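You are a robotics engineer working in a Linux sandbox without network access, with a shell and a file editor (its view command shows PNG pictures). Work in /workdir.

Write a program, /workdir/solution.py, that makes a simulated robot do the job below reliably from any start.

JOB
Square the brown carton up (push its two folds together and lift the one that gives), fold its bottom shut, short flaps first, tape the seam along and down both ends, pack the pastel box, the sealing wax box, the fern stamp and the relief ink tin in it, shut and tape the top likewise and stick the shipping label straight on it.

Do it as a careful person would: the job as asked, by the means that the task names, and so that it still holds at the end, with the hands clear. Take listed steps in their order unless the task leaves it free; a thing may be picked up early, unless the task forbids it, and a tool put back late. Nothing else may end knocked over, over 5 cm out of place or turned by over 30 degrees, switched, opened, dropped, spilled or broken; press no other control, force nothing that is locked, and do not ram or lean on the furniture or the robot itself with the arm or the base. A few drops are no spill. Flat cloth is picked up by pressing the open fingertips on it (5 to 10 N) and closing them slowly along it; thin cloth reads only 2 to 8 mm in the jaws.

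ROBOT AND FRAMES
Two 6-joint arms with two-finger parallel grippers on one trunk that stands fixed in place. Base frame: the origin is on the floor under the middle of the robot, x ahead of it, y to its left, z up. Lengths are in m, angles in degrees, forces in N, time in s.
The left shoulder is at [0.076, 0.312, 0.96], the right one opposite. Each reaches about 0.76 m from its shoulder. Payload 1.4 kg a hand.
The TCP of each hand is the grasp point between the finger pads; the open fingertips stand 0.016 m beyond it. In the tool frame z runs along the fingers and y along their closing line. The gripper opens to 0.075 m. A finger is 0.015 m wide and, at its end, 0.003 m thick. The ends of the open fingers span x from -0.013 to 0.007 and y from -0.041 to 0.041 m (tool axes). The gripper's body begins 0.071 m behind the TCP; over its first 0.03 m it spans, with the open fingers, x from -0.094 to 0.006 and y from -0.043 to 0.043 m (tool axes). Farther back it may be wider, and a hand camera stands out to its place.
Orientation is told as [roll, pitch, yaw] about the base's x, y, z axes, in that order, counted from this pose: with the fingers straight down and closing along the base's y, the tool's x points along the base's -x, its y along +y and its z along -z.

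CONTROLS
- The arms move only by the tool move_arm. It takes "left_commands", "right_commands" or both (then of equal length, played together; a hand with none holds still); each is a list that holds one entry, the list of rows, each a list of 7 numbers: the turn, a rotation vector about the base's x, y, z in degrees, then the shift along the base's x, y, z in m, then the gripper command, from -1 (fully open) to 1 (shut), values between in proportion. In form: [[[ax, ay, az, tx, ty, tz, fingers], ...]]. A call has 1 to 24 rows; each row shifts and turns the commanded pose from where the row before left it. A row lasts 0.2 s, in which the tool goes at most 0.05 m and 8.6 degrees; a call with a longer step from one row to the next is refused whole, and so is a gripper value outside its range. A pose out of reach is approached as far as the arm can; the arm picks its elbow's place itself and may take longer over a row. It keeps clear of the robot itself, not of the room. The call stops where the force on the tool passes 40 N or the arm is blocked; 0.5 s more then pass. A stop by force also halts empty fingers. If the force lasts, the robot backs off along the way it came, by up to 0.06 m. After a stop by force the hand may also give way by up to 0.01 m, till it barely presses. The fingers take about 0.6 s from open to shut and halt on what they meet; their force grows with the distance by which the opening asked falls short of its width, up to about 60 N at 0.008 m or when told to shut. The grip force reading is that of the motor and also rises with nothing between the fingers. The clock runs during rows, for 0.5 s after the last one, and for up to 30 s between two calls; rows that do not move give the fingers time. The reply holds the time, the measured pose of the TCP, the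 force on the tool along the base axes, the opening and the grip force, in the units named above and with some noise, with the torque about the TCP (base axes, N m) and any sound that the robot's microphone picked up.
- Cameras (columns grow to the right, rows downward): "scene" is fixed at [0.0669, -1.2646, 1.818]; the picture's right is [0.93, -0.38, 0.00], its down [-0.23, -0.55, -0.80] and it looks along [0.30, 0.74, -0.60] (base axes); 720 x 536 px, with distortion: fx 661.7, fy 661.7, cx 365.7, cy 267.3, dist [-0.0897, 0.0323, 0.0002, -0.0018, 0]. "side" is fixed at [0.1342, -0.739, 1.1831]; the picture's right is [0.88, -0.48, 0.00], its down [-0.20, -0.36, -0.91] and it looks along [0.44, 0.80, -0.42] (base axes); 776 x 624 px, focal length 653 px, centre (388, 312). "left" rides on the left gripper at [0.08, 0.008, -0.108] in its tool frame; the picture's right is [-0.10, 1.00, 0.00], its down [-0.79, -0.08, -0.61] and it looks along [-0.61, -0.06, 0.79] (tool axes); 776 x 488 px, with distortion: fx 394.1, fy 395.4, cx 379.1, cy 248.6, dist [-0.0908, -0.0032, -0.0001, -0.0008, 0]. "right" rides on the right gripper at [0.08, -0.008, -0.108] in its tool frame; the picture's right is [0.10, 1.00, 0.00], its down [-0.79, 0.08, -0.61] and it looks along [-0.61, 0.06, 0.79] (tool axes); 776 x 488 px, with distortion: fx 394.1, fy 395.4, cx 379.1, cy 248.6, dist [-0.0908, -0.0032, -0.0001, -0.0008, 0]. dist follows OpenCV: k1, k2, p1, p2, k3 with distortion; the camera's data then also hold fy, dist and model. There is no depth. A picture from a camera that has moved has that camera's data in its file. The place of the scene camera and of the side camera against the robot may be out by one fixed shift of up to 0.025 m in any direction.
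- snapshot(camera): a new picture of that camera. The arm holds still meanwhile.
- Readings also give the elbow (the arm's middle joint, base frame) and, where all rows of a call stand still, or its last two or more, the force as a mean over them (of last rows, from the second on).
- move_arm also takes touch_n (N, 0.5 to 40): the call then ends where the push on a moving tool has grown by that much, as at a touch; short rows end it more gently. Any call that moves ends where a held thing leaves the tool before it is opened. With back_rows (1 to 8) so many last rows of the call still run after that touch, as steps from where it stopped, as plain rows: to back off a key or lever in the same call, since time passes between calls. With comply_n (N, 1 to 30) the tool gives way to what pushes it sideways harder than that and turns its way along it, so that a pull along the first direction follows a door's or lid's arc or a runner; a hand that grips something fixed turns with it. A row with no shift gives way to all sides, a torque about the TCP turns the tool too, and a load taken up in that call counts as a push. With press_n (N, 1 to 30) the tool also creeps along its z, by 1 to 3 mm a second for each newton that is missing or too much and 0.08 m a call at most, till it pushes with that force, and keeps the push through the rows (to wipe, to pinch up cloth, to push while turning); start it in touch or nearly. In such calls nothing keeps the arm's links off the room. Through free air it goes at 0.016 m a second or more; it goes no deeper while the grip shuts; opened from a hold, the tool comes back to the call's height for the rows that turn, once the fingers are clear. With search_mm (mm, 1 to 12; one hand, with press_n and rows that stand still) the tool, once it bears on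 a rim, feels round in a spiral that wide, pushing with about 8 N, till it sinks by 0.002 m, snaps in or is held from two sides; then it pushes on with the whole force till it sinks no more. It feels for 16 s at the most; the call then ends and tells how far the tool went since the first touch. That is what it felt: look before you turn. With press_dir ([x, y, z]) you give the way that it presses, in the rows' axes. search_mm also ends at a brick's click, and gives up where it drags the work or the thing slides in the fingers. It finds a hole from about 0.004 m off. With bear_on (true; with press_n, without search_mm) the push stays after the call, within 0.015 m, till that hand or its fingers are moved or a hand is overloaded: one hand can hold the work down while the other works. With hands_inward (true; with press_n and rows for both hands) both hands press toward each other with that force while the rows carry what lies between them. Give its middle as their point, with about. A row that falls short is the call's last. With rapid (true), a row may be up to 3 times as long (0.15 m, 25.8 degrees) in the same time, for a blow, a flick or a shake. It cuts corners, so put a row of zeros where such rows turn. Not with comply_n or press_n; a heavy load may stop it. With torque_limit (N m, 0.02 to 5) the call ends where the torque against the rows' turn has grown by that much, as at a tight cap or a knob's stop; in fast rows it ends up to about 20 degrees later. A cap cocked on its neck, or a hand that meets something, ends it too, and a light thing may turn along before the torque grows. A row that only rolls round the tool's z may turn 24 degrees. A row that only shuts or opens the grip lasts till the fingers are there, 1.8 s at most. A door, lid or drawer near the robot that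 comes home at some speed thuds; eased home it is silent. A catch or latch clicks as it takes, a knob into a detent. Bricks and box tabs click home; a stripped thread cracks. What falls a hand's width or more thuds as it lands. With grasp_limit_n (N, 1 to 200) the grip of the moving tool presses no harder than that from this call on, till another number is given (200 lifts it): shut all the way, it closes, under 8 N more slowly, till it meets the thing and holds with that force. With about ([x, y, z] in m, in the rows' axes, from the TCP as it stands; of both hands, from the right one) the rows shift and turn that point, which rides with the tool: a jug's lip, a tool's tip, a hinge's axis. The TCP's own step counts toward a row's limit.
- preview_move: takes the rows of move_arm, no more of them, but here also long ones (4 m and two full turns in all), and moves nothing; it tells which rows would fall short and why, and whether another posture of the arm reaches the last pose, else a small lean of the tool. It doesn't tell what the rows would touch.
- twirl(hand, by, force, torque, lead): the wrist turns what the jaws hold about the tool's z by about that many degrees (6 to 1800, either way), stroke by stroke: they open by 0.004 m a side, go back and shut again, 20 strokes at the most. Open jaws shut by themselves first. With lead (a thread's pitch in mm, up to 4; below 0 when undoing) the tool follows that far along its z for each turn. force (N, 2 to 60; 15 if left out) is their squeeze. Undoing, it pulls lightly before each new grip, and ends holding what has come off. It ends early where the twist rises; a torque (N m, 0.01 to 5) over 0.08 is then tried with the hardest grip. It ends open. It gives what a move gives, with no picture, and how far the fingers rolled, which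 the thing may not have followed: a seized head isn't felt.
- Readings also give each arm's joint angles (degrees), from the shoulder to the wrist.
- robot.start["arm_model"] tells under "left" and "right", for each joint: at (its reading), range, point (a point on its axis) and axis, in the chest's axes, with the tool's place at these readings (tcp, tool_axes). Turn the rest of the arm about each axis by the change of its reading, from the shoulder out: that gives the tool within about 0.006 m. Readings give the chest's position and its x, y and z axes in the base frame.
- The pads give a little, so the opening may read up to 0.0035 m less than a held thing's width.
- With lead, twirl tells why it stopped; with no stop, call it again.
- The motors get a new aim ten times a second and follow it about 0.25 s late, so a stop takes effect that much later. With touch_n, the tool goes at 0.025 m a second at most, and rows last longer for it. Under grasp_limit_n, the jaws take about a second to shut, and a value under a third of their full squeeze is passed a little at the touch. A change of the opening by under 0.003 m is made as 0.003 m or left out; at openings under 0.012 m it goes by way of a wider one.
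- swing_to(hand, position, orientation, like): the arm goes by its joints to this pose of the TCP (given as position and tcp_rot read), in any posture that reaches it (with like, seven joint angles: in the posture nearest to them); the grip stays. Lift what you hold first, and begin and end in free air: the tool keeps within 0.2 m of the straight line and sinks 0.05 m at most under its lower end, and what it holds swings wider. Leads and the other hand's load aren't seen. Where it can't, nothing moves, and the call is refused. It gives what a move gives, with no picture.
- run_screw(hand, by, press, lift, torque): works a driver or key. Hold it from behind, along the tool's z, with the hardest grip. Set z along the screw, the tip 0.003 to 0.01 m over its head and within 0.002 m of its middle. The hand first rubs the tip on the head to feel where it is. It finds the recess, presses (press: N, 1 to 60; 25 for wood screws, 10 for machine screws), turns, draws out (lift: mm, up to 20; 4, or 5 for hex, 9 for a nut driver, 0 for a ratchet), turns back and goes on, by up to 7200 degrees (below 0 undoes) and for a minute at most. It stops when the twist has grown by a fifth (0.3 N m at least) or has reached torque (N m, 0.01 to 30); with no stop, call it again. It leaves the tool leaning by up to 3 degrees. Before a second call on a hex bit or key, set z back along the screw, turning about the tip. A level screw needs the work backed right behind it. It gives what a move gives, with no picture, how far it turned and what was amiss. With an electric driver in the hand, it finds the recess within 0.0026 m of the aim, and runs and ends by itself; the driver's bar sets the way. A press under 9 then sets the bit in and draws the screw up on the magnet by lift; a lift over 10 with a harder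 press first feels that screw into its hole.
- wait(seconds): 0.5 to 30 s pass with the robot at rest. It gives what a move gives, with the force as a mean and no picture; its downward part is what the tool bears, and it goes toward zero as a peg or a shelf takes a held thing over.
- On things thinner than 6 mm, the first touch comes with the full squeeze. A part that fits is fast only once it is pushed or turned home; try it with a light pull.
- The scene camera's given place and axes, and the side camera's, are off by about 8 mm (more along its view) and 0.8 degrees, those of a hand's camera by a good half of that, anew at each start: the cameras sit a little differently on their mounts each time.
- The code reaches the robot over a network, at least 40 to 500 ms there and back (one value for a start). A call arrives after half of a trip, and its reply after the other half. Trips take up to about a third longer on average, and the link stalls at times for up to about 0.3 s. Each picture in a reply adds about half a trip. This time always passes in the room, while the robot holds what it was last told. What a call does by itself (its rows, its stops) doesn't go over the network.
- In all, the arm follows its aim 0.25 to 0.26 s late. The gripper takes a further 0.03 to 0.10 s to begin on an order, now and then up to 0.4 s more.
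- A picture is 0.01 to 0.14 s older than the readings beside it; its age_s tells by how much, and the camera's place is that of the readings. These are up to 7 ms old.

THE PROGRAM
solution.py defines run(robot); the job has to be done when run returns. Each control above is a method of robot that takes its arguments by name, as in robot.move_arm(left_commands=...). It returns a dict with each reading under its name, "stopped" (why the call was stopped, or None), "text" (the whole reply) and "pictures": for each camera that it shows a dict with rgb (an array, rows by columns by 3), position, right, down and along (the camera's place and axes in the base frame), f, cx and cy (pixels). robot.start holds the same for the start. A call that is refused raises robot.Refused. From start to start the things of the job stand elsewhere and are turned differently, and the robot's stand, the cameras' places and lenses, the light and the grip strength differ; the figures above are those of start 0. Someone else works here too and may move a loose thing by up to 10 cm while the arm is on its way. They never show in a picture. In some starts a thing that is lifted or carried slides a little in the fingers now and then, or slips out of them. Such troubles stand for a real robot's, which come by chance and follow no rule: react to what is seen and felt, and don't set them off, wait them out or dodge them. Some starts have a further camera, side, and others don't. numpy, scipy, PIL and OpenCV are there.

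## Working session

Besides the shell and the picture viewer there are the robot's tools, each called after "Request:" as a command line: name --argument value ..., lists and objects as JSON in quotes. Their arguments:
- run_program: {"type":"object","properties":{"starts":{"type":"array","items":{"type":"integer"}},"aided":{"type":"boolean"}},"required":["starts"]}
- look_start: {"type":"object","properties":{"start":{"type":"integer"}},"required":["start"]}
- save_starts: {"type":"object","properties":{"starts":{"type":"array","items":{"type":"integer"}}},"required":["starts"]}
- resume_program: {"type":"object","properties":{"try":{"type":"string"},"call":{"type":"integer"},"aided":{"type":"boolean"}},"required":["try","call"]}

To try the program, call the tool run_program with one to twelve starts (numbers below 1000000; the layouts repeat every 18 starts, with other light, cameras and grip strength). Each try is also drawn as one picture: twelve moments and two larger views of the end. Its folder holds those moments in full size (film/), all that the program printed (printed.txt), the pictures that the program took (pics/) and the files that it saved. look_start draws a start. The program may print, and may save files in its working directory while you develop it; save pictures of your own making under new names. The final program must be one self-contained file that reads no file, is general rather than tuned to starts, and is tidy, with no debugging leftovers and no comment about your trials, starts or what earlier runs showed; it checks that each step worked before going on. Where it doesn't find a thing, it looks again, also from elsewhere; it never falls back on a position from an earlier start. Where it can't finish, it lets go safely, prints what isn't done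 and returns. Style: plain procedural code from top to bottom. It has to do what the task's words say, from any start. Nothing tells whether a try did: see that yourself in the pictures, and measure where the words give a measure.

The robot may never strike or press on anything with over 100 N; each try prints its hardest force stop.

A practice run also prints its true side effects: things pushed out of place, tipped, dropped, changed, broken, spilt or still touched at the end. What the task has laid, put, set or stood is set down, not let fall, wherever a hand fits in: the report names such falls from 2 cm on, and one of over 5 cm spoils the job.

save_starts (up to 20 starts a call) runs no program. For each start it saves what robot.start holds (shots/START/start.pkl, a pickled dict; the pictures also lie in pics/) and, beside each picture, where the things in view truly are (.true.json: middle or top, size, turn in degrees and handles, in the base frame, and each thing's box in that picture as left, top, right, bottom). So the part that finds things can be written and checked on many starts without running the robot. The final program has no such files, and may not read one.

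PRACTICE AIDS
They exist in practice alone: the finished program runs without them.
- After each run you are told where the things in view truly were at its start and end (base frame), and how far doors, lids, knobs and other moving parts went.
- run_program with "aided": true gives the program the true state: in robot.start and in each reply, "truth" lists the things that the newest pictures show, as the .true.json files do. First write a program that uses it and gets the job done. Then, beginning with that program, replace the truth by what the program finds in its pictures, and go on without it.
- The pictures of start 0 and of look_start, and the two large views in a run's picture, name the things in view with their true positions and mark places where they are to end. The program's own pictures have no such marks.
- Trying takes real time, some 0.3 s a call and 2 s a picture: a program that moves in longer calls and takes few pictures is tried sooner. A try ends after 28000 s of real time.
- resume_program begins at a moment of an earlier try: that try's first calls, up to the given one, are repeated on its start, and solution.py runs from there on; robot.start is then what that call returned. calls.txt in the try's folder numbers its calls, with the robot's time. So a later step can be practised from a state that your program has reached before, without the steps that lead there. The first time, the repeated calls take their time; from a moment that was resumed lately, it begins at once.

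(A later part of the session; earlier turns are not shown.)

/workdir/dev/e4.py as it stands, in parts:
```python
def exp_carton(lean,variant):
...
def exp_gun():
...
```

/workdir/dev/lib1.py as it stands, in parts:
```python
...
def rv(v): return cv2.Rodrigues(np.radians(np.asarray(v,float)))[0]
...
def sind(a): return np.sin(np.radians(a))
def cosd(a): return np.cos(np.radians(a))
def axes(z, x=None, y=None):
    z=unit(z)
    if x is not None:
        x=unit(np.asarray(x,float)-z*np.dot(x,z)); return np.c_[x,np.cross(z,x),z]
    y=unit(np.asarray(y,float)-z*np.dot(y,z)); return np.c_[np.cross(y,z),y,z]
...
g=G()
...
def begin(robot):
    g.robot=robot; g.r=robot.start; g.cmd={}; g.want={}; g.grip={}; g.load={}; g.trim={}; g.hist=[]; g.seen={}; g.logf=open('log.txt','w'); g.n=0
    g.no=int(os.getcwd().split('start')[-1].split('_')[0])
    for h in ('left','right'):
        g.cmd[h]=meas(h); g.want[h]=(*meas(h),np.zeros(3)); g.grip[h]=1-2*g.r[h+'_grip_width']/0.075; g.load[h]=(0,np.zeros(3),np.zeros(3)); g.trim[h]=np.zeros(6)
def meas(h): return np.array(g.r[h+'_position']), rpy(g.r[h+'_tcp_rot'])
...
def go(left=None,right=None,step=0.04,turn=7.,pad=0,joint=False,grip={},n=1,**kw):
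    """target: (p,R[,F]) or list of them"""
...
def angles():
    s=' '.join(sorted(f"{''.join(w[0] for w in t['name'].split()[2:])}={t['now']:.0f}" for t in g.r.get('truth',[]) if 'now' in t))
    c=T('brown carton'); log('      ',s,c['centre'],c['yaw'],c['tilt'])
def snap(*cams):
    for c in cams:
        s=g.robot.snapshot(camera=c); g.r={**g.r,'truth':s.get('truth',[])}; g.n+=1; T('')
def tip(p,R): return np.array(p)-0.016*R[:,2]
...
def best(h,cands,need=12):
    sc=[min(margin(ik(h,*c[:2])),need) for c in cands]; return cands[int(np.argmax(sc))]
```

```bash
cd /workdir; cat dev/e4.py; cat dev/lg; cat dev/cam.py; cat dev/sheet.py
```

```text
def exp_carton(lean,variant):
    c=T('brown carton'); a=np.radians(c['yaw']); u=np.array([np.cos(a),np.sin(a),0]); v=np.cross(Z,u); o=np.array(c['centre']); o[2]=0.72
    A=o-0.105*u; B=o+0.105*u; C=o+0.245*u
    RL=best('left',[(A,rv(u*f)@axes(-Z*cosd(30)+u*sind(30),y=-u)) for f in range(0,40,5)])[1]
    RR=best('right',[(C,rv(u*f)@axes(-Z*cosd(lean)-u*sind(lean),y=-u)) for f in range(0,40,5)])[1]
    pl=tip(A-0.02*u,RL); pr=tip(C+0.025*u,RR)
    go(left=(pl+0.12*Z,RL),right=(pr+0.12*Z,RR),grip={'left':1,'right':1})
    go(left=(pl+0.025*Z,RL),right=(pr+0.025*Z,RR),step=0.025)
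    go(left=(pl-0.01*Z,RL,-10*Z),right=(pr,RR,-4*Z),step=0.007)
    dz=meas('right')[0][2]-pr[2]
    pr=tip(C-0.03*u+(dz-0.004)*Z,RR)
    go(right=(pr,RR),step=0.005); angles()
    snap('scene','left','right')
    pr=meas('right')[0]; p0=pr.copy()
    for f in (4,8,12,16,20,25):
        go(right=(pr,RR,-f*u-0.3*f*Z),n=3); angles()
        if T('brown carton right wall')['now']>8 or (variant and f>=12): break
    snap('scene','left','right')
    for th in (2,5,10,16,25,45,70,90,105):
        t=np.radians(th); P=p0+0.138*(np.cos(t)-1)*u+0.138*np.sin(t)*Z
        if T('brown carton right wall')['now']>8: f=3
        go(right=(P,RR,-f*u),step=0.006); angles()
        if th in (16,45,105): snap('scene')
    snap('side','left','right')
    go(right=(P+0.09*u,RR),step=0.015); angles()
    g.r=g.robot.wait(seconds=3); angles()
    go(left=(pl+0.03*Z-0.04*u,RL)); angles(); snap('scene','side')
def exp_gun():
    go(right=([0.40,-0.45,0.93],rpy([0,0,0])),left=([0.35,0.3,0.95],rpy([0,0,0]))); snap('right')
    c=T('red tape gun'); a=np.radians(c['yaw']); gx=np.array([np.cos(a),np.sin(a),0]); gy=np.cross(Z,gx); H=np.array(c['handles'][0])
    al=60; R=axes(gx*cosd(al)-Z*sind(al),y=gy); p=H+0.025*gx-0.008*Z
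    go(right=(p-0.07*R[:,2],R))
    go(right=(p,R),step=0.015)
    go(grip={'right':1},pad=4)
    Gm=np.c_[gx,gy,Z]; Rrel=Gm.T@R
    roller=H+0.235*gx-0.032*gy; prel=Gm.T@(p-roller)
    g.load['right']=(4.5,R.T@(H+0.11*gx+0.015*gy-p),R.T@(roller-p))
    go(right=(p+0.15*Z,R),step=0.02); snap('right')
    def gun(P,phi,F=(0,0,0)):
        x=np.array([cosd(phi),0,-sind(phi)]); y=np.array([sind(phi),0,cosd(phi)]); M=np.c_[x,y,np.cross(x,y)]
        return np.array(P)+M@prel, M@Rrel, F
    def rol():
        p,R=meas('right'); log('     roller',p+R@g.load['right'][2],T('red tape gun')['centre'],T('red tape gun')['tilt'],T('brown carton')['centre'],T('brown carton')['yaw'],T('brown carton')['tilt'])
    P=np.array([0.60,-0.18,0.732+0.0125])
    go(right=gun(P+0.12*Z,50),joint=True)
    RL=axes([0.15,-0.55,-1],x=[0,1,0]); pl=tip([0.53,-0.08,0.73],RL)
    go(left=(pl+0.06*Z,RL),joint=True); go(left=(pl,RL,-12*Z),step=0.015)
    go(right=gun(P+0.03*Z,50),step=0.02); rol()
    go(right=gun(P,50,-8*Z),step=0.01); rol(); snap('left')
    for dx in (0.03,0.06,0.09):
        go(right=gun(P-dx*X,50,-8*Z),step=0.01); rol()
    snap('left','scene')
    for dz in (0.02,0.05):
        go(right=gun(P+dz*Z-0.11*X,50),step=0.01); rol()
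    snap('left','scene')
    for phi in (70,85,95):
        go(right=gun(P+0.05*Z-0.13*X,phi),step=0.01); rol(); snap('left')
    go(right=gun(P+0.08*Z-0.19*X,95),step=0.01); rol(); snap('left','scene')
    go(right=gun(P+0.14*Z-0.19*X,80),step=0.01); rol(); snap('left','scene')
def run(robot):
    begin(robot)
    if g.no==12: exp_gun()
    else: exp_carton(*{0:(35,0),5:(35,1)}[g.no])
#!/bin/bash
sed 's/ q=\[[^]]*\]//; s/  */ /g; s/\[ /[/g; s/[lrfb][bt]f=-*0 //g; s/\. / /g; s/\.\]/]/g' "$1" | cut -c1-${2:-150}
import numpy as np, cv2
def project(pic, P):
    d=np.asarray(P,float)-pic['position']
    z=d@pic['along']; x=(d@pic['right'])/z; y=(d@pic['down'])/z
    k1,k2,p1,p2,k3=pic.get('dist',np.zeros(5)); r2=np.minimum(x*x+y*y,2.2)
    s=1+r2*(k1+r2*(k2+r2*k3))
    u=x*s+2*p1*x*y+p2*(r2+2*x*x); v=y*s+p1*(r2+2*y*y)+2*p2*x*y
    return np.stack([pic['cx']+pic['f']*u, pic['cy']+pic.get('fy',pic['f'])*v],-1)
def ortho(pic, c, yaw, size, z, res=0.0005):
    a=np.radians(yaw); ex=np.array([np.cos(a),np.sin(a),0]); ey=np.array([-np.sin(a),np.cos(a),0])
    u=np.arange(-size[0]/2,size[0]/2,res); v=np.arange(size[1]/2,-size[1]/2,-res)
    P=np.array([c[0],c[1],z])+u[None,:,None]*ex+v[:,None,None]*ey
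    m=project(pic,P).astype(np.float32)
    return cv2.remap(pic['rgb'],m[...,0],m[...,1],cv2.INTER_CUBIC)
def grid(im,size,res,step=0.02):
    im=np.ascontiguousarray(im)
    for x in np.arange(-np.floor(size[0]/2/step)*step,size[0]/2,step):
        X=int((x+size[0]/2)/res); cv2.line(im,(X,0),(X,im.shape[0]),(0,255,0) if abs(x)<1e-6 else (90,90,90),1); cv2.putText(im,f'{x*100:.0f}',(X+2,12),0,0.4,(255,255,0))
    for y in np.arange(-np.floor(size[1]/2/step)*step,size[1]/2,step):
        Y=int((size[1]/2-y)/res); cv2.line(im,(0,Y),(im.shape[1],Y),(0,255,0) if abs(y)<1e-6 else (90,90,90),1); cv2.putText(im,f'{y*100:.0f}',(2,Y-2),0,0.4,(255,255,0))
    return im
import sys, cv2, numpy as np
def sheet(files, out, cols=3, scale=1.0, crop=None, label=True):
    ims=[]
    for f in files:
        im=cv2.imread(f) if isinstance(f,str) else f
        if crop: im=im[crop[1]:crop[3],crop[0]:crop[2]]
        im=cv2.resize(im,None,fx=scale,fy=scale,interpolation=cv2.INTER_AREA if scale<1 else cv2.INTER_CUBIC)
        if label and isinstance(f,str): cv2.putText(im,'/'.join(f.split('/')[-3:]).replace('pics/',''),(4,14),0,0.45,(0,255,255),1)
        ims.append(im)
    h=max(i.shape[0] for i in ims); w=max(i.shape[1] for i in ims)
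    rows=(len(ims)+cols-1)//cols
    S=np.zeros((rows*h,cols*w,3),np.uint8)
    for k,im in enumerate(ims):
        r,c=divmod(k,cols); S[r*h:r*h+im.shape[0],c*w:c*w+im.shape[1]]=im
    cv2.imwrite(out,S)
if __name__=='__main__':
    import argparse
    a=argparse.ArgumentParser(); a.add_argument('files',nargs='+'); a.add_argument('-o',default='/workdir/view/s.jpg'); a.add_argument('-c',type=int,default=3); a.add_argument('-s',type=float,default=1); a.add_argument('--crop',type=int,nargs=4)
    a=a.parse_args(); sheet(a.files,a.o,a.c,a.s,a.crop)
```

```bash
cd /workdir; dev/lg runs/005_start0/log.txt 190; ls runs/005_start0/pics; echo; dev/lg runs/005_start5/log.txt 190 | head -40; ls runs/005_start5/pics
```

```text
 #1 l p=[0.584 0.065 0.858] e=[3 2 6] [0.4 -1 0.4] F=[-10 3 -1] w=0.0
 #1 r p=[0.437 -0.322 0.855] e=[-3 1 1] [-0.7 -0.1 -0 ] F=[-5 3 1] w=0.0
 #2 l p=[0.586 0.065 0.767] e=[4 1 10] [0.4 -0.9 0.4] F=[-1 2 1] w=0.0
 #2 r p=[0.442 -0.323 0.765] e=[2 1 7] [-0.8 -0.3 0.2] F=[-0 -0 3] w=0.0
 #3 l p=[0.574 0.069 0.735] e=[-7 5 13] [0.8 2.6 0.5] F=[-2 3 15] w=0.0
 #3 r p=[0.435 -0.324 0.736] e=[-4 -1 3] [-1 0.9 0.2] F=[-2 0 6] w=0.0
 #4 r p=[0.461 -0.275 0.736] e=[1 -3 4] [-1.1 -0.2 0.1] F=[-4 0 3] w=0.0
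 bw=178 lw=2 rw=2 [0.549, -0.039, 0.722] -111.0 0
 #8 r p=[0.461 -0.273 0.737] e=[0 3 1] [-0.5 -0.2 0.1] F=[-2 -2 0] w=0.0
 bw=178 lw=2 rw=2 [0.549, -0.039, 0.722] -111.0 0
 #9 r p=[0.461 -0.271 0.737] e=[0 4 1] [-0.3 -0.3 0.4] F=[-2 -6 1] w=0.0
 bw=178 lw=2 rw=2 [0.549, -0.039, 0.722] -111.0 0
 #10 r p=[0.461 -0.271 0.736] e=[1 5 0] [-0.1 -0.3 0.3] F=[-7 -7 3] w=0.0
 bw=178 lw=2 rw=2 [0.549, -0.039, 0.722] -111.0 0
 #11 r p=[0.461 -0.27 0.737] e=[1 6 0] [0 -0.2 0.3] F=[-6 -11 3] w=0.0
 bw=178 lw=2 rw=2 [0.549, -0.039, 0.722] -111.0 0
 #12 r p=[0.464 -0.267 0.737] e=[3 8 0] [0.2 -0.7 0.6] F=[-8 -12 4] w=0.0
 bw=178 lw=2 rw=2 [0.549, -0.039, 0.722] -111.0 0
 #13 r p=[0.468 -0.251 0.738] e=[7 24 2] [2.3 -2 1.9] F=[-6 -13 2] w=0.0
 bw=178 lw=2 rw=2 [0.549, -0.039, 0.722] -111.0 0
 #17 r p=[0.466 -0.239 0.749] e=[5 36 8] [7.5 -1.4 1.9] F=[-4 -13 -3] w=0.0
 bw=178 lw=2 rw=2 [0.549, -0.039, 0.722] -111.0 0
 #18 r p=[0.467 -0.239 0.76 ] e=[6 36 12] [7.7 -1.6 1.7] F=[-5 -13 -2] w=0.0
 bw=178 lw=2 rw=2 [0.549, -0.039, 0.722] -111.0 0
 #19 r p=[0.468 -0.238 0.773] e=[6 36 13] [7.9 -1.6 1.5] F=[-6 -13 -0] w=0.0
 bw=178 lw=2 rw=2 [0.549, -0.039, 0.722] -111.0 0
 #20 r p=[0.47 -0.236 0.788] e=[7 34 14] [8.2 -1.8 1.3] F=[-6 -14 0] w=0.0
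 bw=178 lw=2 rw=2 [0.549, -0.039, 0.722] -111.0 0
 #22 r p=[0.475 -0.233 0.814] e=[10 31 19] [8.3 -2.4 1.1] F=[-7 -17 0] w=0.0
 bw=178 lw=2 rw=2 [0.549, -0.039, 0.722] -111.0 0
 #23 r p=[0.488 -0.16 0.87 ] e=[13 77 36] [16.1 -5.4 6.6] F=[-3 -1 -2] w=0.0
 bw=178 lw=2 rw=2 [0.549, -0.039, 0.722] -111.0 0
 #25 r p=[0.506 -0.106 0.915] e=[13 85 49] [17 -8.4 8.7] F=[-2 -0 -1] w=0.0
 bw=178 lw=2 rw=2 [0.549, -0.039, 0.722] -111.0 0
 #26 r p=[0.521 -0.059 0.938] e=[11 88 63] [17.1 -10.3 9.2] F=[-6 -1 -1] w=0.0
 bw=178 lw=2 rw=2 [0.549, -0.039, 0.722] -111.0 0
 #27 r p=[0.536 -0.022 0.947] e=[13 91 77] [17.7 -13.1 9.8] F=[-7 -2 0] w=0.0
 bw=178 lw=2 rw=2 [0.549, -0.039, 0.722] -111.0 0
 #32 r p=[0.491 -0.197 0.866] e=[1 -0 -4] [0.3 0.3 0.1] F=[1 0 -1] w=0.0
 bw=178 lw=2 rw=2 [0.577, -0.002, 0.771] -106.0 28
 bw=178 lw=2 rw=2 [0.577, -0.002, 0.77] -106.0 28
 #33 l p=[0.593 0.1 0.759] e=[-3 -1 -3] [0.4 0.4 0.2] F=[-7 1 1] w=0.0
 bw=178 lw=2 rw=2 [0.58, 0.005, 0.766] -106.0 25
000_left.json
000_left.png
000_right.json
000_right.png
000_scene.json
000_scene.png
000_side.json
000_side.png
007_scene.json
007_scene.png
008_left.json
008_left.png
009_right.json
009_right.png
018_scene.json
018_scene.png
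019_left.json
019_left.png
020_right.json
020_right.png
026_scene.json
026_scene.png
029_scene.json
029_scene.png
034_scene.json
034_scene.png
035_side.json
035_side.png
036_left.json
036_left.png
037_right.json
037_right.png
042_scene.json
042_scene.png
043_side.json
043_side.png

 WARN ('right', array([-9., 70., 30., 92., 54., -44])) ('right', array([-9., 70., 30., 92., 54., -44]))
 TEXT ['right hand out of reach, approached as far as the arm can: row 8 (row 8: joint 4 at its end (1 is at the shoulder); short by 0.005 m and 1.0 degrees)']
 #1 l p=[0.327 0.074 0.857] e=[3 2 3] [0.4 -0.8 -0.1] F=[-2 1 1] w=0.0
 #1 r p=[0.525 -0.295 0.852] e=[16 1 -1] [-1.8 -5.7 -0.8] F=[-5 2 -2] w=0.0
 WARN ('right', array([-9., 70., 36., 86., 54., -44])) ('right', array([-9., 70., 36., 86., 54., -44]))
 #2 l p=[0.328 0.073 0.762] e=[3 1 4] [0.4 -0.7 -0.1] F=[0 0 2] w=0.0
 #2 r p=[0.508 -0.292 0.766] e=[-1 4 9] [-1.1 -0.4 -0.7] F=[2 -0 2] w=0.0
 #3 l p=[0.314 0.084 0.731] e=[-11 12 7] [1.3 3.1 0.2] F=[-5 11 28] w=0.0
 #3 r p=[0.503 -0.293 0.735] e=[-6 3 2] [-1.1 0.4 -0.1] F=[-10 2 5] w=0.0
 #4 r p=[0.494 -0.261 0.738] e=[10 -14 7] [-2.5 -2.7 -1.3] F=[8 -6 3] w=0.0
 bw=178 lw=2 rw=2 [0.379, -0.035, 0.722] -62.0 0
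 #8 r p=[0.479 -0.248 0.74 ] e=[-15 13 2] [0.8 2.6 -0.9] F=[-7 -0 2] w=0.0
 bw=178 lw=2 rw=2 [0.371, -0.017, 0.722] -64.0 0
 #9 r p=[0.477 -0.243 0.74 ] e=[-17 18 2] [1.5 3.4 -0.6] F=[-4 -2 2] w=0.0
 bw=178 lw=2 rw=2 [0.369, -0.013, 0.722] -64.0 0
 #10 r p=[0.476 -0.241 0.739] e=[-18 20 1] [1.6 3.9 -0.5] F=[-4 -5 3] w=0.0
 bw=178 lw=2 rw=2 [0.369, -0.013, 0.722] -64.0 0
 #14 r p=[0.476 -0.241 0.741] e=[-17 20 -2] [1.7 4 -0.6] F=[5 -7 -2] w=0.0
 bw=178 lw=2 rw=2 [0.369, -0.013, 0.722] -64.0 0
 #15 r p=[0.476 -0.241 0.747] e=[-17 20 -3] [1.7 4 -0.6] F=[8 -8 -2] w=0.0
 bw=178 lw=2 rw=2 [0.369, -0.013, 0.724] -64.0 1
 #16 r p=[0.475 -0.241 0.759] e=[-17 18 -3] [1.8 3.9 -0.6] F=[9 -9 -2] w=0.0
 bw=178 lw=2 rw=2 [0.369, -0.013, 0.727] -64.0 3
 #17 r p=[0.475 -0.239 0.774] e=[-16 17 -2] [1.8 4 -0.9] F=[11 -9 -2] w=0.0
 bw=178 lw=2 rw=2 [0.368, -0.012, 0.732] -64.0 5
 #19 r p=[0.474 -0.235 0.796] e=[-14 14 0] [1.7 3.3 -1 ] F=[7 -9 -1] w=0.0
 bw=178 lw=2 rw=2 [0.368, -0.011, 0.738] -64.0 9
 #20 r p=[0.472 -0.221 0.841] e=[-3 4 6] [0.9 0.2 -1 ] F=[7 -11 2] w=0.0
 bw=178 lw=2 rw=2 [0.368, -0.008, 0.752] -63.0 16
 #22 r p=[0.478 -0.197 0.882] e=[25 -16 15] [-1.5 -7 -2.1] F=[12 -16 7] w=0.0
 bw=178 lw=2 rw=2 [0.371, -0.002, 0.763] -60.0 23
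 #23 r p=[0.503 -0.16 0.908] e=[72 -22 32] [-1.5 -18.9 -3.3] F=[14 -18 10] w=0.0
 bw=178 lw=2 rw=2 [0.381, 0.008, 0.771] -52.0 28
 TEXT ['stops so far: 1', 'stopped in row 7 (right hand): the arm was blocked; the commanded pose is now the measured one']
 #24 r p=[0.544 -0.122 0.94 ] e=[129 -15 68] [0.2 -33.8 -4.4] F=[3 -0 1] w=0.0 STOP stopped in row 7 (right hand): the arm was blocked; the commanded pose is now the measured one
 btf=-2 bw=178 fbf=1 lbf=-1 lw=2 rtf=2 rw=2 [0.397, 0.007, 0.735] -42.0 6
 TEXT ['stops so far: 1']
 #29 r p=[0.436 -0.179 0.866] e=[-20 7 -5] [2 4.9 -0.2] F=[-8 2 -1] w=0.0
 bw=178 fbf=1 lbf=-1 lw=2 rw=2 [0.391, 0.004, 0.726] -44.0 2
 bw=178 fbf=1 lbf=-1 lw=2 rw=2 [0.391, 0.004, 0.726] -44.0 2
000_left.json
000_left.png
000_right.json
000_right.png
000_scene.json
000_scene.png
000_side.json
000_side.png
006_scene.json
006_scene.png
007_left.json
007_left.png
008_right.json
008_right.png
012_scene.json
012_scene.png
013_left.json
013_left.png
014_right.json
014_right.png
019_scene.json
019_scene.png
022_scene.json
022_scene.png
027_scene.json
027_scene.png
028_side.json
028_side.png
029_left.json
029_left.png
030_right.json
030_right.png
035_scene.json
035_scene.png
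036_side.json
036_side.png
```

View /workdir/start0/pics/000_side.png

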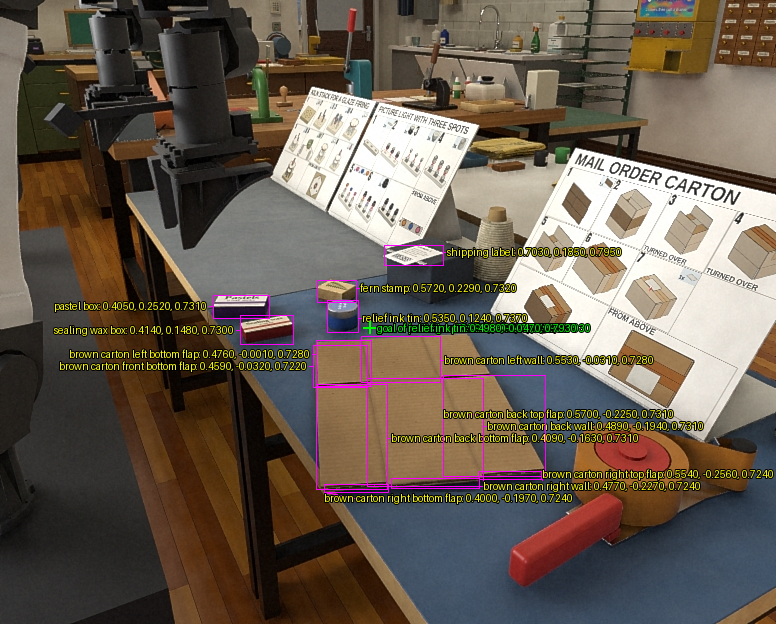

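```bash
cd /workdir; P=runs/005_start0/pics; python3 dev/sheet.py $P/007_scene.png $P/008_left.png $P/009_right.png $P/018_scene.png $P/019_left.png $P/020_right.png $P/035_side.png $P/036_left.png $P/037_right.png -c 3 -s 0.8 -o view/b.jpg
```

```text
(no output)
```

View /workdir/view/b.jpg

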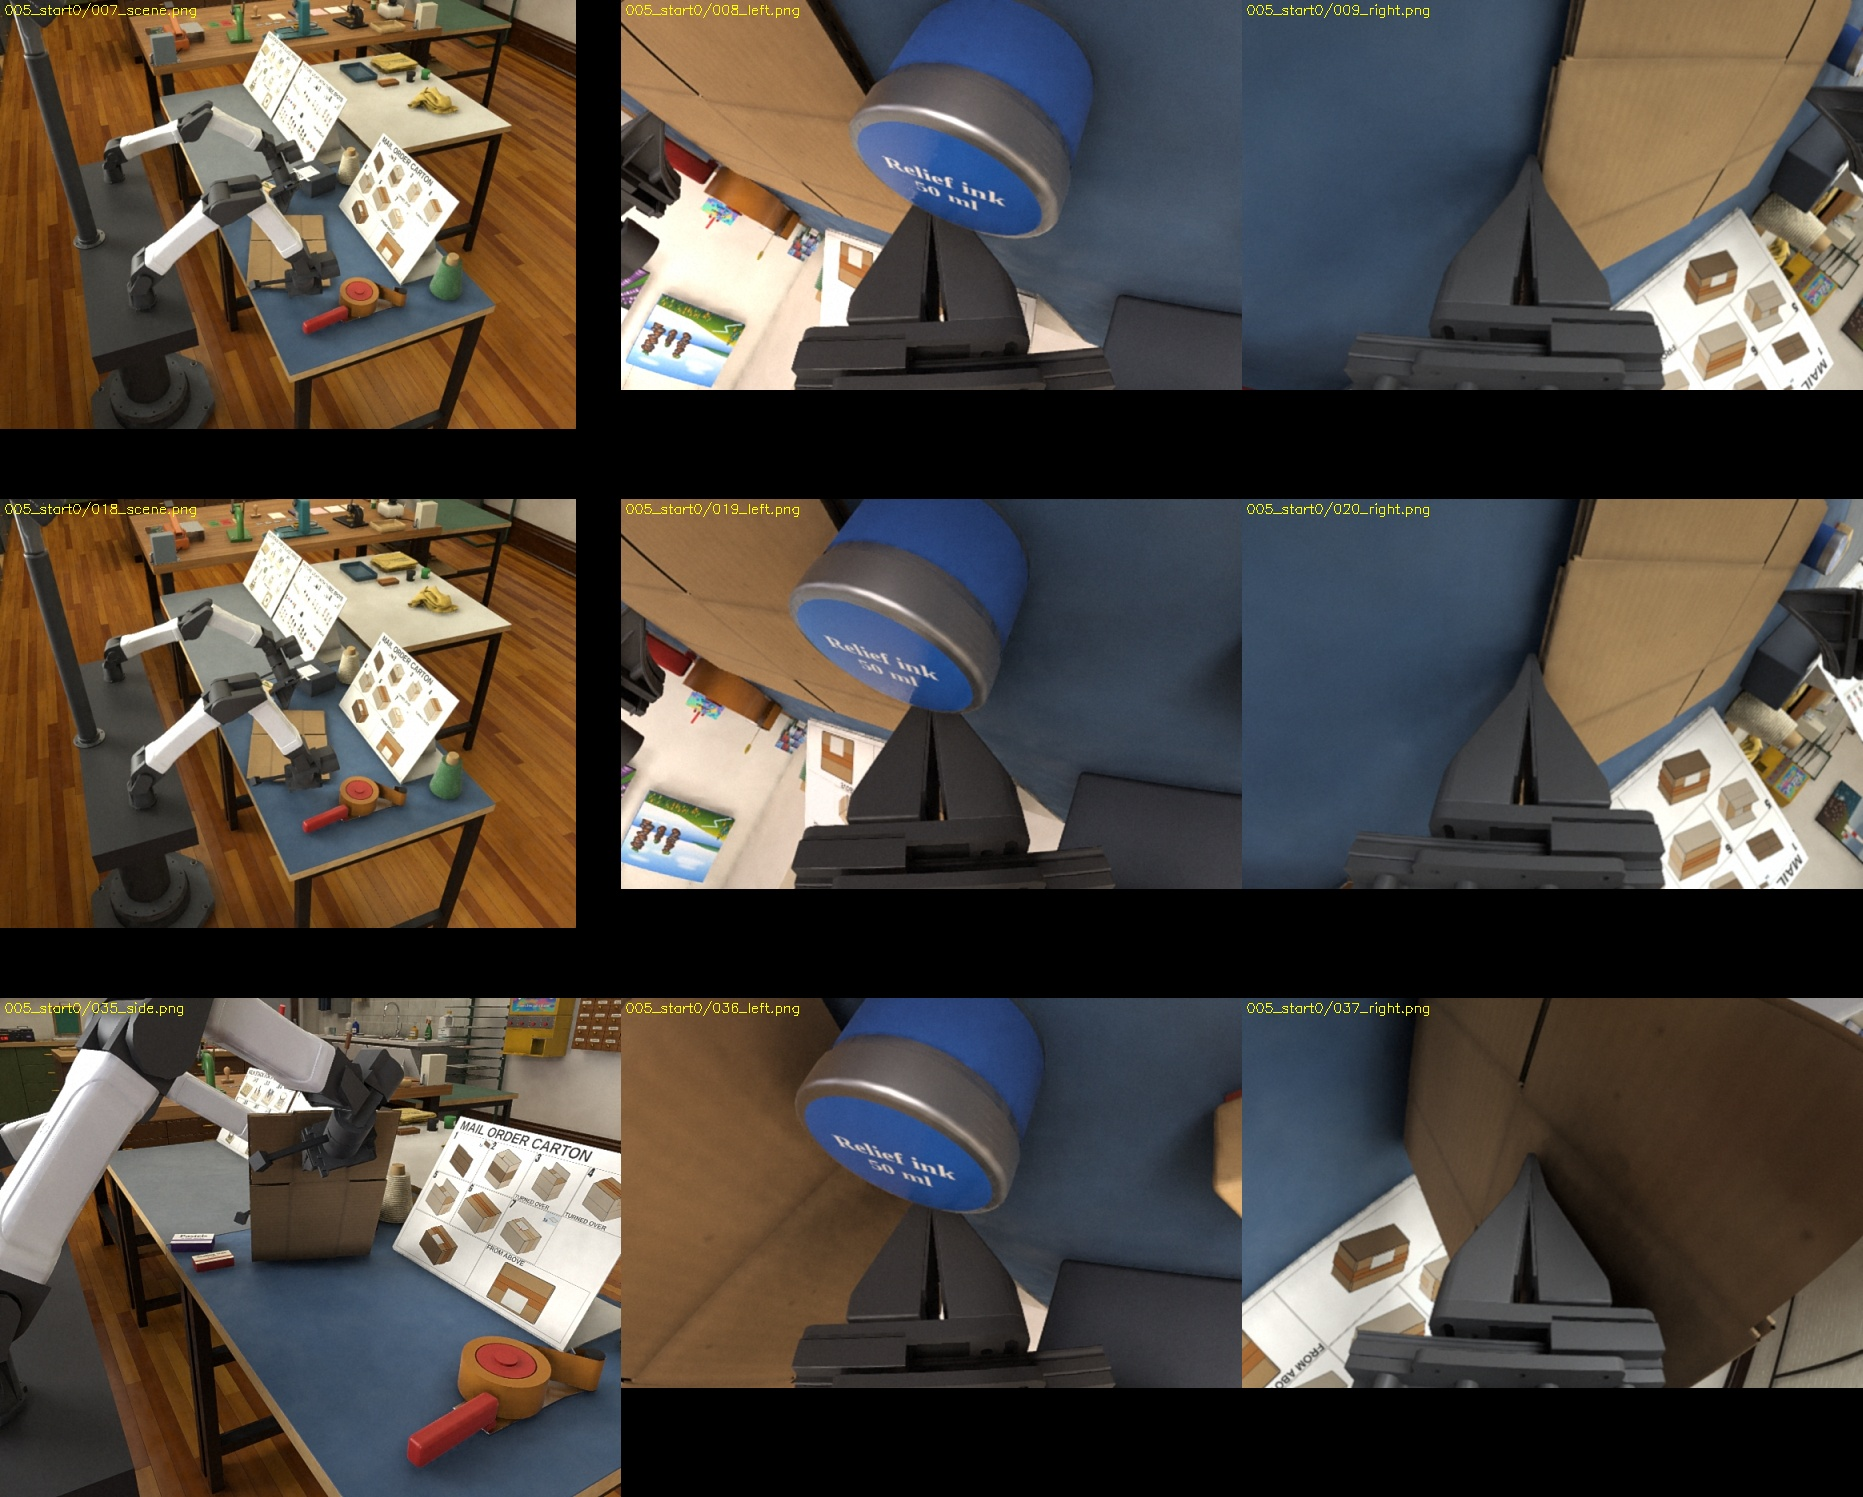

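```bash
cd /workdir; P=runs/005_start0/pics; python3 dev/sheet.py $P/009_right.png --crop 330 0 480 240 -s 4 -o view/a1.png; python3 dev/sheet.py $P/037_right.png --crop 600 330 750 480 -s 4 -o view/a2.png;  python3 dev/sheet.py runs/005_start5/pics/007_left.png --crop 280 0 480 240 -s 4 -o view/a3.png; python3 dev/sheet.py view/a1.png view/a2.png view/a3.png -c 3 -s 0.75 -o view/b.jpg; ls runs/*/pics | head -120 | tr '\n' ' '
```

```text
runs/002_start0/pics: 000_left.json 000_left.png 000_right.json 000_right.png 000_scene.json 000_scene.png 000_side.json 000_side.png 007_right.json 007_right.png 010_right.json 010_right.png 012_right.json 012_right.png 015_right.json 015_right.png 017_right.json 017_right.png 020_right.json 020_right.png  runs/003_start10/pics: 000_left.json 000_left.png 000_right.json 000_right.png 000_scene.json 000_scene.png 000_side.json 000_side.png 004_scene.json 004_scene.png 005_left.json 005_left.png 006_right.json 006_right.png 010_scene.json 010_scene.png 011_side.json 011_side.png 015_scene.json 015_scene.png 018_scene.json 018_scene.png 023_scene.json 023_scene.png 024_side.json 024_side.png 029_scene.json 029_scene.png 030_side.json 030_side.png  runs/003_start6/pics: 000_left.json 000_left.png 000_right.json 000_right.png 000_scene.json 000_scene.png 000_side.json 000_side.png 002_right.json 002_right.png 006_right.json 006_right.png 009_right.json 009_right.png 010_scene.json 010_scene.png 013_right.json 013_right.png 014_scene.json 014_scene.png 019_right.json 019_right.png 020_scene.json 020_scene.png 021_side.json 021_side.png 028_right.json 028_right.png 029_scene.json 029_scene.png 030_side.json 030_side.png 036_right.json 036_right.png 037_scene.json 037_scene.png 038_side.json 038_side.png 042_right.json 042_right.png 043_scene.json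 043_scene.png 044_side.json 044_side.png  runs/004_start11/pics: 000_left.json 000_left.png 000_right.json 000_right.png 000_scene.json 000_scene.png 000_side.json 000_side.png 005_scene.json 005_scene.png 006_left.json 006_left.png 007_right.json 007_right.png 014_scene.json 014_scene.png 015_left.json 015_left.png 016_right.json 
```

View /workdir/view/b.jpg

```text
read_image /workdir/view/b.jpg failed: ret.returncode=1, ret.stderr=b'convert: the picture is 5400x720 pixels; each side may be at most 4096\n'
```

```bash
cd /workdir; python3 - <<E
import cv2,numpy as np
P='runs/005_start0/pics/'
a=cv2.imread(P+'009_right.png')[0:240,330:480]; b=cv2.imread(P+'037_right.png')[248:488,600:750]; c=cv2.imread('runs/005_start5/pics/007_left.png')[0:240,280:480]
im=np.hstack([a,b,c]); im=(255*(im/255.)**0.6).astype(np.uint8)
cv2.imwrite('view/b.jpg',cv2.resize(im,None,fx=3,fy=3,interpolation=cv2.INTER_CUBIC))
E
```

```text
(no output)
```

View /workdir/view/b.jpg

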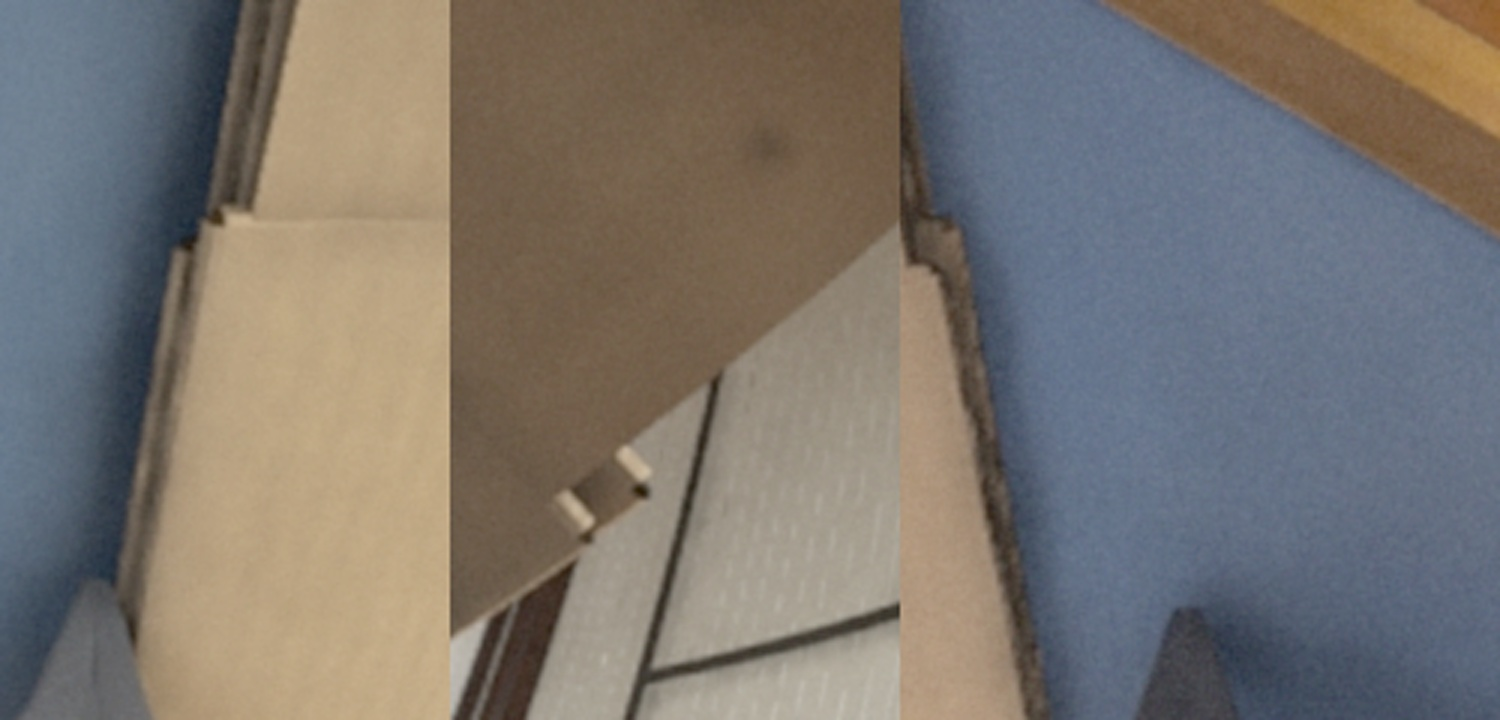

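```bash
cd /workdir; python3 - <<E
import json,numpy as np,glob
for s in range(18):
    T={}
    for f in glob.glob(f'shots/{s}/**/*.true.json',recursive=True):
        d=json.load(open(f))
        for t in (d if isinstance(d,list) else d.get('things',d)): T[t['name']]=t
    c=T['brown carton']; a=np.radians(c['yaw']); u=np.array([np.cos(a),np.sin(a)]); v=np.array([-u[1],u[0]]); o=np.array(c['centre'][:2])+0.07*u
    def loc(n):
        if n not in T: return '   --    '
        p=np.array(T[n]['centre'][:2])-o; return f'({p@u*100:3.0f},{p@v*100:3.0f})'
    print(s,np.round(o,2),c['yaw'],' '.join(n.split()[0][:4]+loc(n) for n in ['pastel box','sealing wax box','fern stamp','relief ink tin','label feeder','red tape gun']),T['red tape gun']['yaw'])
print(T['brown carton'],T['brown carton left wall'],T.get('brown carton back top flap'))
E
```

```text
Traceback (most recent call last):
  File "<stdin>", line 11, in <module>
KeyError: 'red tape gun'
```

```bash
cd /workdir; cat > dev/truth.py <<E
import json,glob
def truth(s):
    T={}
    for f in glob.glob(f'/workdir/shots/{s}/**/*.true.json',recursive=True):
        d=json.load(open(f))
        for t in (d if isinstance(d,list) else d.get('things',d)): T[t['name']]=t
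    return T
E
python3 - <<E
import sys; sys.path.insert(0,'dev')
from truth import truth
import numpy as np
for s in range(18):
    T=truth(s)
    if 'brown carton' not in T: print(s,'none'); continue
    c=T['brown carton']; a=np.radians(c['yaw']); u=np.array([np.cos(a),np.sin(a)]); v=np.array([-u[1],u[0]]); o=np.array(c['centre'][:2])+0.07*u
    def loc(n):
        if n not in T: return '   --    '
        p=np.array(T[n]['centre'][:2])-o; return f'({p@u*100:3.0f},{p@v*100:3.0f})'
    print(s,np.round(o,2),c['yaw'],' '.join(n.split()[0][:4]+loc(n) for n in ['pastel box','sealing wax box','fern stamp','relief ink tin','label feeder','red tape gun','leaflet']),T.get('red tape gun',{}).get('yaw'))
T=truth(0)
for k in T:
    if 'carton' in k: print({a:b for a,b in T[k].items() if a!='box'})
E
```

```text
0 [ 0.51 -0.13] -111.0 past(-32,-24) seal(-22,-19) fern(-35, -7) reli(-24, -7) labe   --     red   --     leaf   --     None
1 [ 0.44 -0.18] -71.0 past(-39,  1) seal(-28,  1) fern(-35, 12) reli(-27, 10) labe(-24, 26) red   --     leaf   --     None
2 [ 0.49 -0.29] -73.0 past(-30,  6) seal(-23, 16) fern(-32, 20) reli( -6, 25) labe   --     red   --     leaf   --     None
3 [ 0.48 -0.33] -93.0 past(-27,  7) seal(-28, -5) fern(-40,  4) reli(-20, 22) labe   --     red   --     leaf   --     None
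4 [ 0.36 -0.22] -93.0 past(-41,-13) seal(-41,  4) fern(-31, -7) reli(-29,  3) labe   --     red   --     leaf   --     None
5 [ 0.42 -0.11] -63.0 past(-39, 10) seal(-24, 12) fern(-31, 18) reli(-18, 19) labe   --     red   --     leaf   --     None
6 [ 0.36 -0.2 ] -85.0 past(-43,  1) seal(-24, 10) fern(-35, 12) reli(-23,  2) labe   --     red   --     leaf   --     None
7 [ 0.48 -0.2 ] -123.0 past(-21,-21) seal(-27,-10) fern(-34,-21) reli(-27,-31) labe   --     red   --     leaf   --     None
8 [ 0.5  -0.15] -63.0 past(-41, 10) seal(-29, 15) fern(-37, 24) reli(-31, -2) labe   --     red   --     leaf   --     None
9 [ 0.32 -0.24] -76.0 past(-36,  5) seal(-37, 15) fern(-22, 19) reli(-26, 10) labe   --     red   --     leaf   --     None
10 [ 0.49 -0.18] -85.0 past(-41,-12) seal(-25,-13) fern(-30,  4) reli(-30, -5) labe   --     red   --     leaf   --     None
11 [ 0.36 -0.18] -71.0 past(-36,  2) seal(-31, 20) fern(-22, 16) reli(-26, -2) labe   --     red   --     leaf   --     None
12 [ 0.51 -0.22] -92.0 past(-35,-16) seal(-22,-20) fern(-31, -8) reli(-12,-19) labe   --     red   --     leaf   --     None
13 [ 0.43 -0.15] -142.0 past(-32,-18) seal(-18,-22) fern(-33, -8) reli(-23, -7) labe   --     red   --     leaf   --     None
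14 [ 0.5  -0.13] -86.0 past(-43,-12) seal(-33, -4) fern(-43, -4) reli(-26,  7) labe(-30, 20) red   --     leaf   --     None
15 [ 0.42 -0.23] -108.0 past(-30,-22) seal(-23,-19) fern(-35,-12) reli(-16,-17) labe(-36,  3) red   --     leaf   --     None
16 [ 0.42 -0.24] -81.0 past(-37, -3) seal(-28,-12) fern(-37,  8) reli(-24, -2) labe   --     red   --     leaf   --     None
17 [ 0.31 -0.13] -136.0 past(-29,-14) seal(-32,  1) fern(-20, 15) reli(-22, -1) labe   --     red   --     leaf   --     None
{'name': 'brown carton', 'centre': [0.54, -0.063, 0.722], 'size': [0.21, 0.101, 0.004], 'yaw': -111.0, 'tilt': 0, 'foot_top_z': [0.72, 0.723]}
{'name': 'brown carton inside', 'top': [0.498, -0.047, 0.793], 'size': [0.198, 0.128], 'yaw': -111.0}
{'name': 'brown carton back bottom flap', 'centre': [0.409, -0.163, 0.731], 'handles': [[0.371, -0.185, 0.731]], 'moves': 'turns', 'axis': [-0.36, -0.93, 0.0], 'pivot': [0.442, -0.176, 0.731], 'now': 0.0, 'shut_open': [90.0, 0.0]}
{'name': 'brown carton front bottom flap', 'centre': [0.459, -0.032, 0.722], 'handles': [[0.446, 0.009, 0.722]], 'moves': 'turns', 'axis': [0.36, 0.93, 0.0], 'pivot': [0.493, -0.045, 0.722], 'now': 0.0, 'shut_open': [90.0, 0.0]}
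{'name': 'brown carton right bottom flap', 'centre': [0.4, -0.197, 0.724], 'handles': [[0.383, -0.166, 0.723]], 'moves': 'turns', 'axis': [0.36, 0.93, -0.03], 'pivot': [0.433, -0.21, 0.724], 'now': -0.0, 'shut_open': [90.0, 0.0]}
{'name': 'brown carton left bottom flap', 'centre': [0.476, -0.001, 0.728], 'handles': [[0.442, -0.012, 0.729]], 'moves': 'turns', 'axis': [-0.36, -0.93, 0.03], 'pivot': [0.509, -0.014, 0.728], 'now': 0.0, 'shut_open': [90.0, 0.0]}
{'name': 'brown carton back wall', 'centre': [0.489, -0.194, 0.731], 'moves': 'turns', 'axis': [-0.93, 0.36, 0.0], 'pivot': [0.452, -0.292, 0.729], 'now': 178.0, 'shut_open': [90.0, 0.0]}
{'name': 'brown carton right wall', 'centre': [0.477, -0.227, 0.724], 'moves': 'turns', 'axis': [-0.93, 0.36, 0.0], 'pivot': [0.502, -0.161, 0.723], 'now': 2.0, 'shut_open': [90.0, 0.0]}
{'name': 'brown carton left wall', 'centre': [0.553, -0.031, 0.728], 'moves': 'turns', 'axis': [-0.93, 0.36, 0.0], 'pivot': [0.527, -0.096, 0.729], 'now': 2.0, 'shut_open': [90.0, 0.0]}
{'name': 'brown carton back top flap', 'centre': [0.57, -0.225, 0.731], 'handles': [[0.595, -0.235, 0.731]], 'moves': 'turns', 'axis': [0.36, 0.93, 0.0], 'pivot': [0.537, -0.212, 0.731], 'now': 0.0, 'shut_open': [90.0, 0.0]}
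{'name': 'brown carton right top flap', 'centre': [0.554, -0.256, 0.724], 'handles': [[0.579, -0.266, 0.724]], 'moves': 'turns', 'axis': [-0.36, -0.93, 0.03], 'pivot': [0.52, -0.244, 0.724], 'now': -0.0, 'shut_open': [90.0, 0.0]}
```

```bash
cd /workdir; sed -i "s|g.grip\[h\]=1-2\*g.r\[h+'_grip_width'\]/0.075|g.grip[h]=max(-1.,1-2*g.r[h+'_grip_width']/0.075)|" dev/lib1.py
python3 - <<E
src=open('/workdir/dev/e4.py').read()
gun=src[src.index('def exp_gun'):src.index('def run(robot)')]
new='''def exp_carton(ll,lr):
    c=T('brown carton'); a=np.radians(c['yaw']); u=np.array([np.cos(a),np.sin(a),0]); v=np.cross(Z,u); o=np.array(c['centre']); o[2]=0.72
    A=o-0.105*u; B=o+0.105*u; C=o+0.245*u
    RL=best('left',[(A,rv(u*f)@axes(-Z*cosd(ll)+u*sind(ll),y=-u)) for f in range(10,40,5)])[1]
    RR=best('right',[(C,rv(u*f)@axes(-Z*cosd(lr)-u*sind(lr),y=-u)) for f in range(10,40,5)])[1]
    for h in g.load: g.load[h]=(0,np.zeros(3),np.array([0,0,0.01]))
    pl=tip(A-0.025*u,RL); pr=tip(C+0.025*u,RR)
    go(left=(pl+0.10*Z,RL),right=(pr+0.10*Z,RR),grip={'left':1,'right':1})
    go(left=(pl+0.025*Z,RL),right=(pr+0.025*Z,RR),step=0.025)
    go(left=(pl-0.008*Z,RL,-3*Z),right=(pr-0.008*Z,RR,-3*Z),step=0.007)
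    dl=meas('left')[0][2]-pl[2]; dr=meas('right')[0][2]-pr[2]
    pl=tip(A+0.005*u+(dl-0.004)*Z,RL); pr=tip(C-0.005*u+(dr-0.004)*Z,RR)
    go(left=(pl,RL,3*u),right=(pr,RR,-3*u),step=0.005); angles()
    for f in (8,14,20,26,32):
        go(left=(pl,RL,f*u),right=(pr,RR,-f*u),n=4); angles()
        if T('brown carton right wall')['now']>8: break
    snap('left','right','scene')
    p0=pr
    for th in (2,4,7,10,16,25,45,70,90,105):
        t=np.radians(th); P=p0+0.138*(np.cos(t)-1)*u+0.138*np.sin(t)*Z
        if T('brown carton right wall')['now']>8: f=3
        elif th>16: f=0
        go(left=(pl,RL,f*u),right=(P,RR,-f*u),step=0.006); angles()
        if f==0: return
        if th in (45,105): snap('scene')
    snap('side','left','right','scene')
    go(right=(P+0.09*u,RR),step=0.015); angles()
    g.r=g.robot.wait(seconds=3); angles()
    go(left=(pl+0.03*Z-0.04*u,RL)); angles(); snap('scene','side')
'''
run='''def run(robot):
    begin(robot)
    if g.no==12: exp_gun()
    else: exp_carton(*{10:(20,20),28:(10,30),46:(30,10)}[g.no])
'''
open('/workdir/dev/e5.py','w').write(new+gun+run)
E
cat dev/lib1.py dev/e5.py > solution.py
```

```text
(no output)
```

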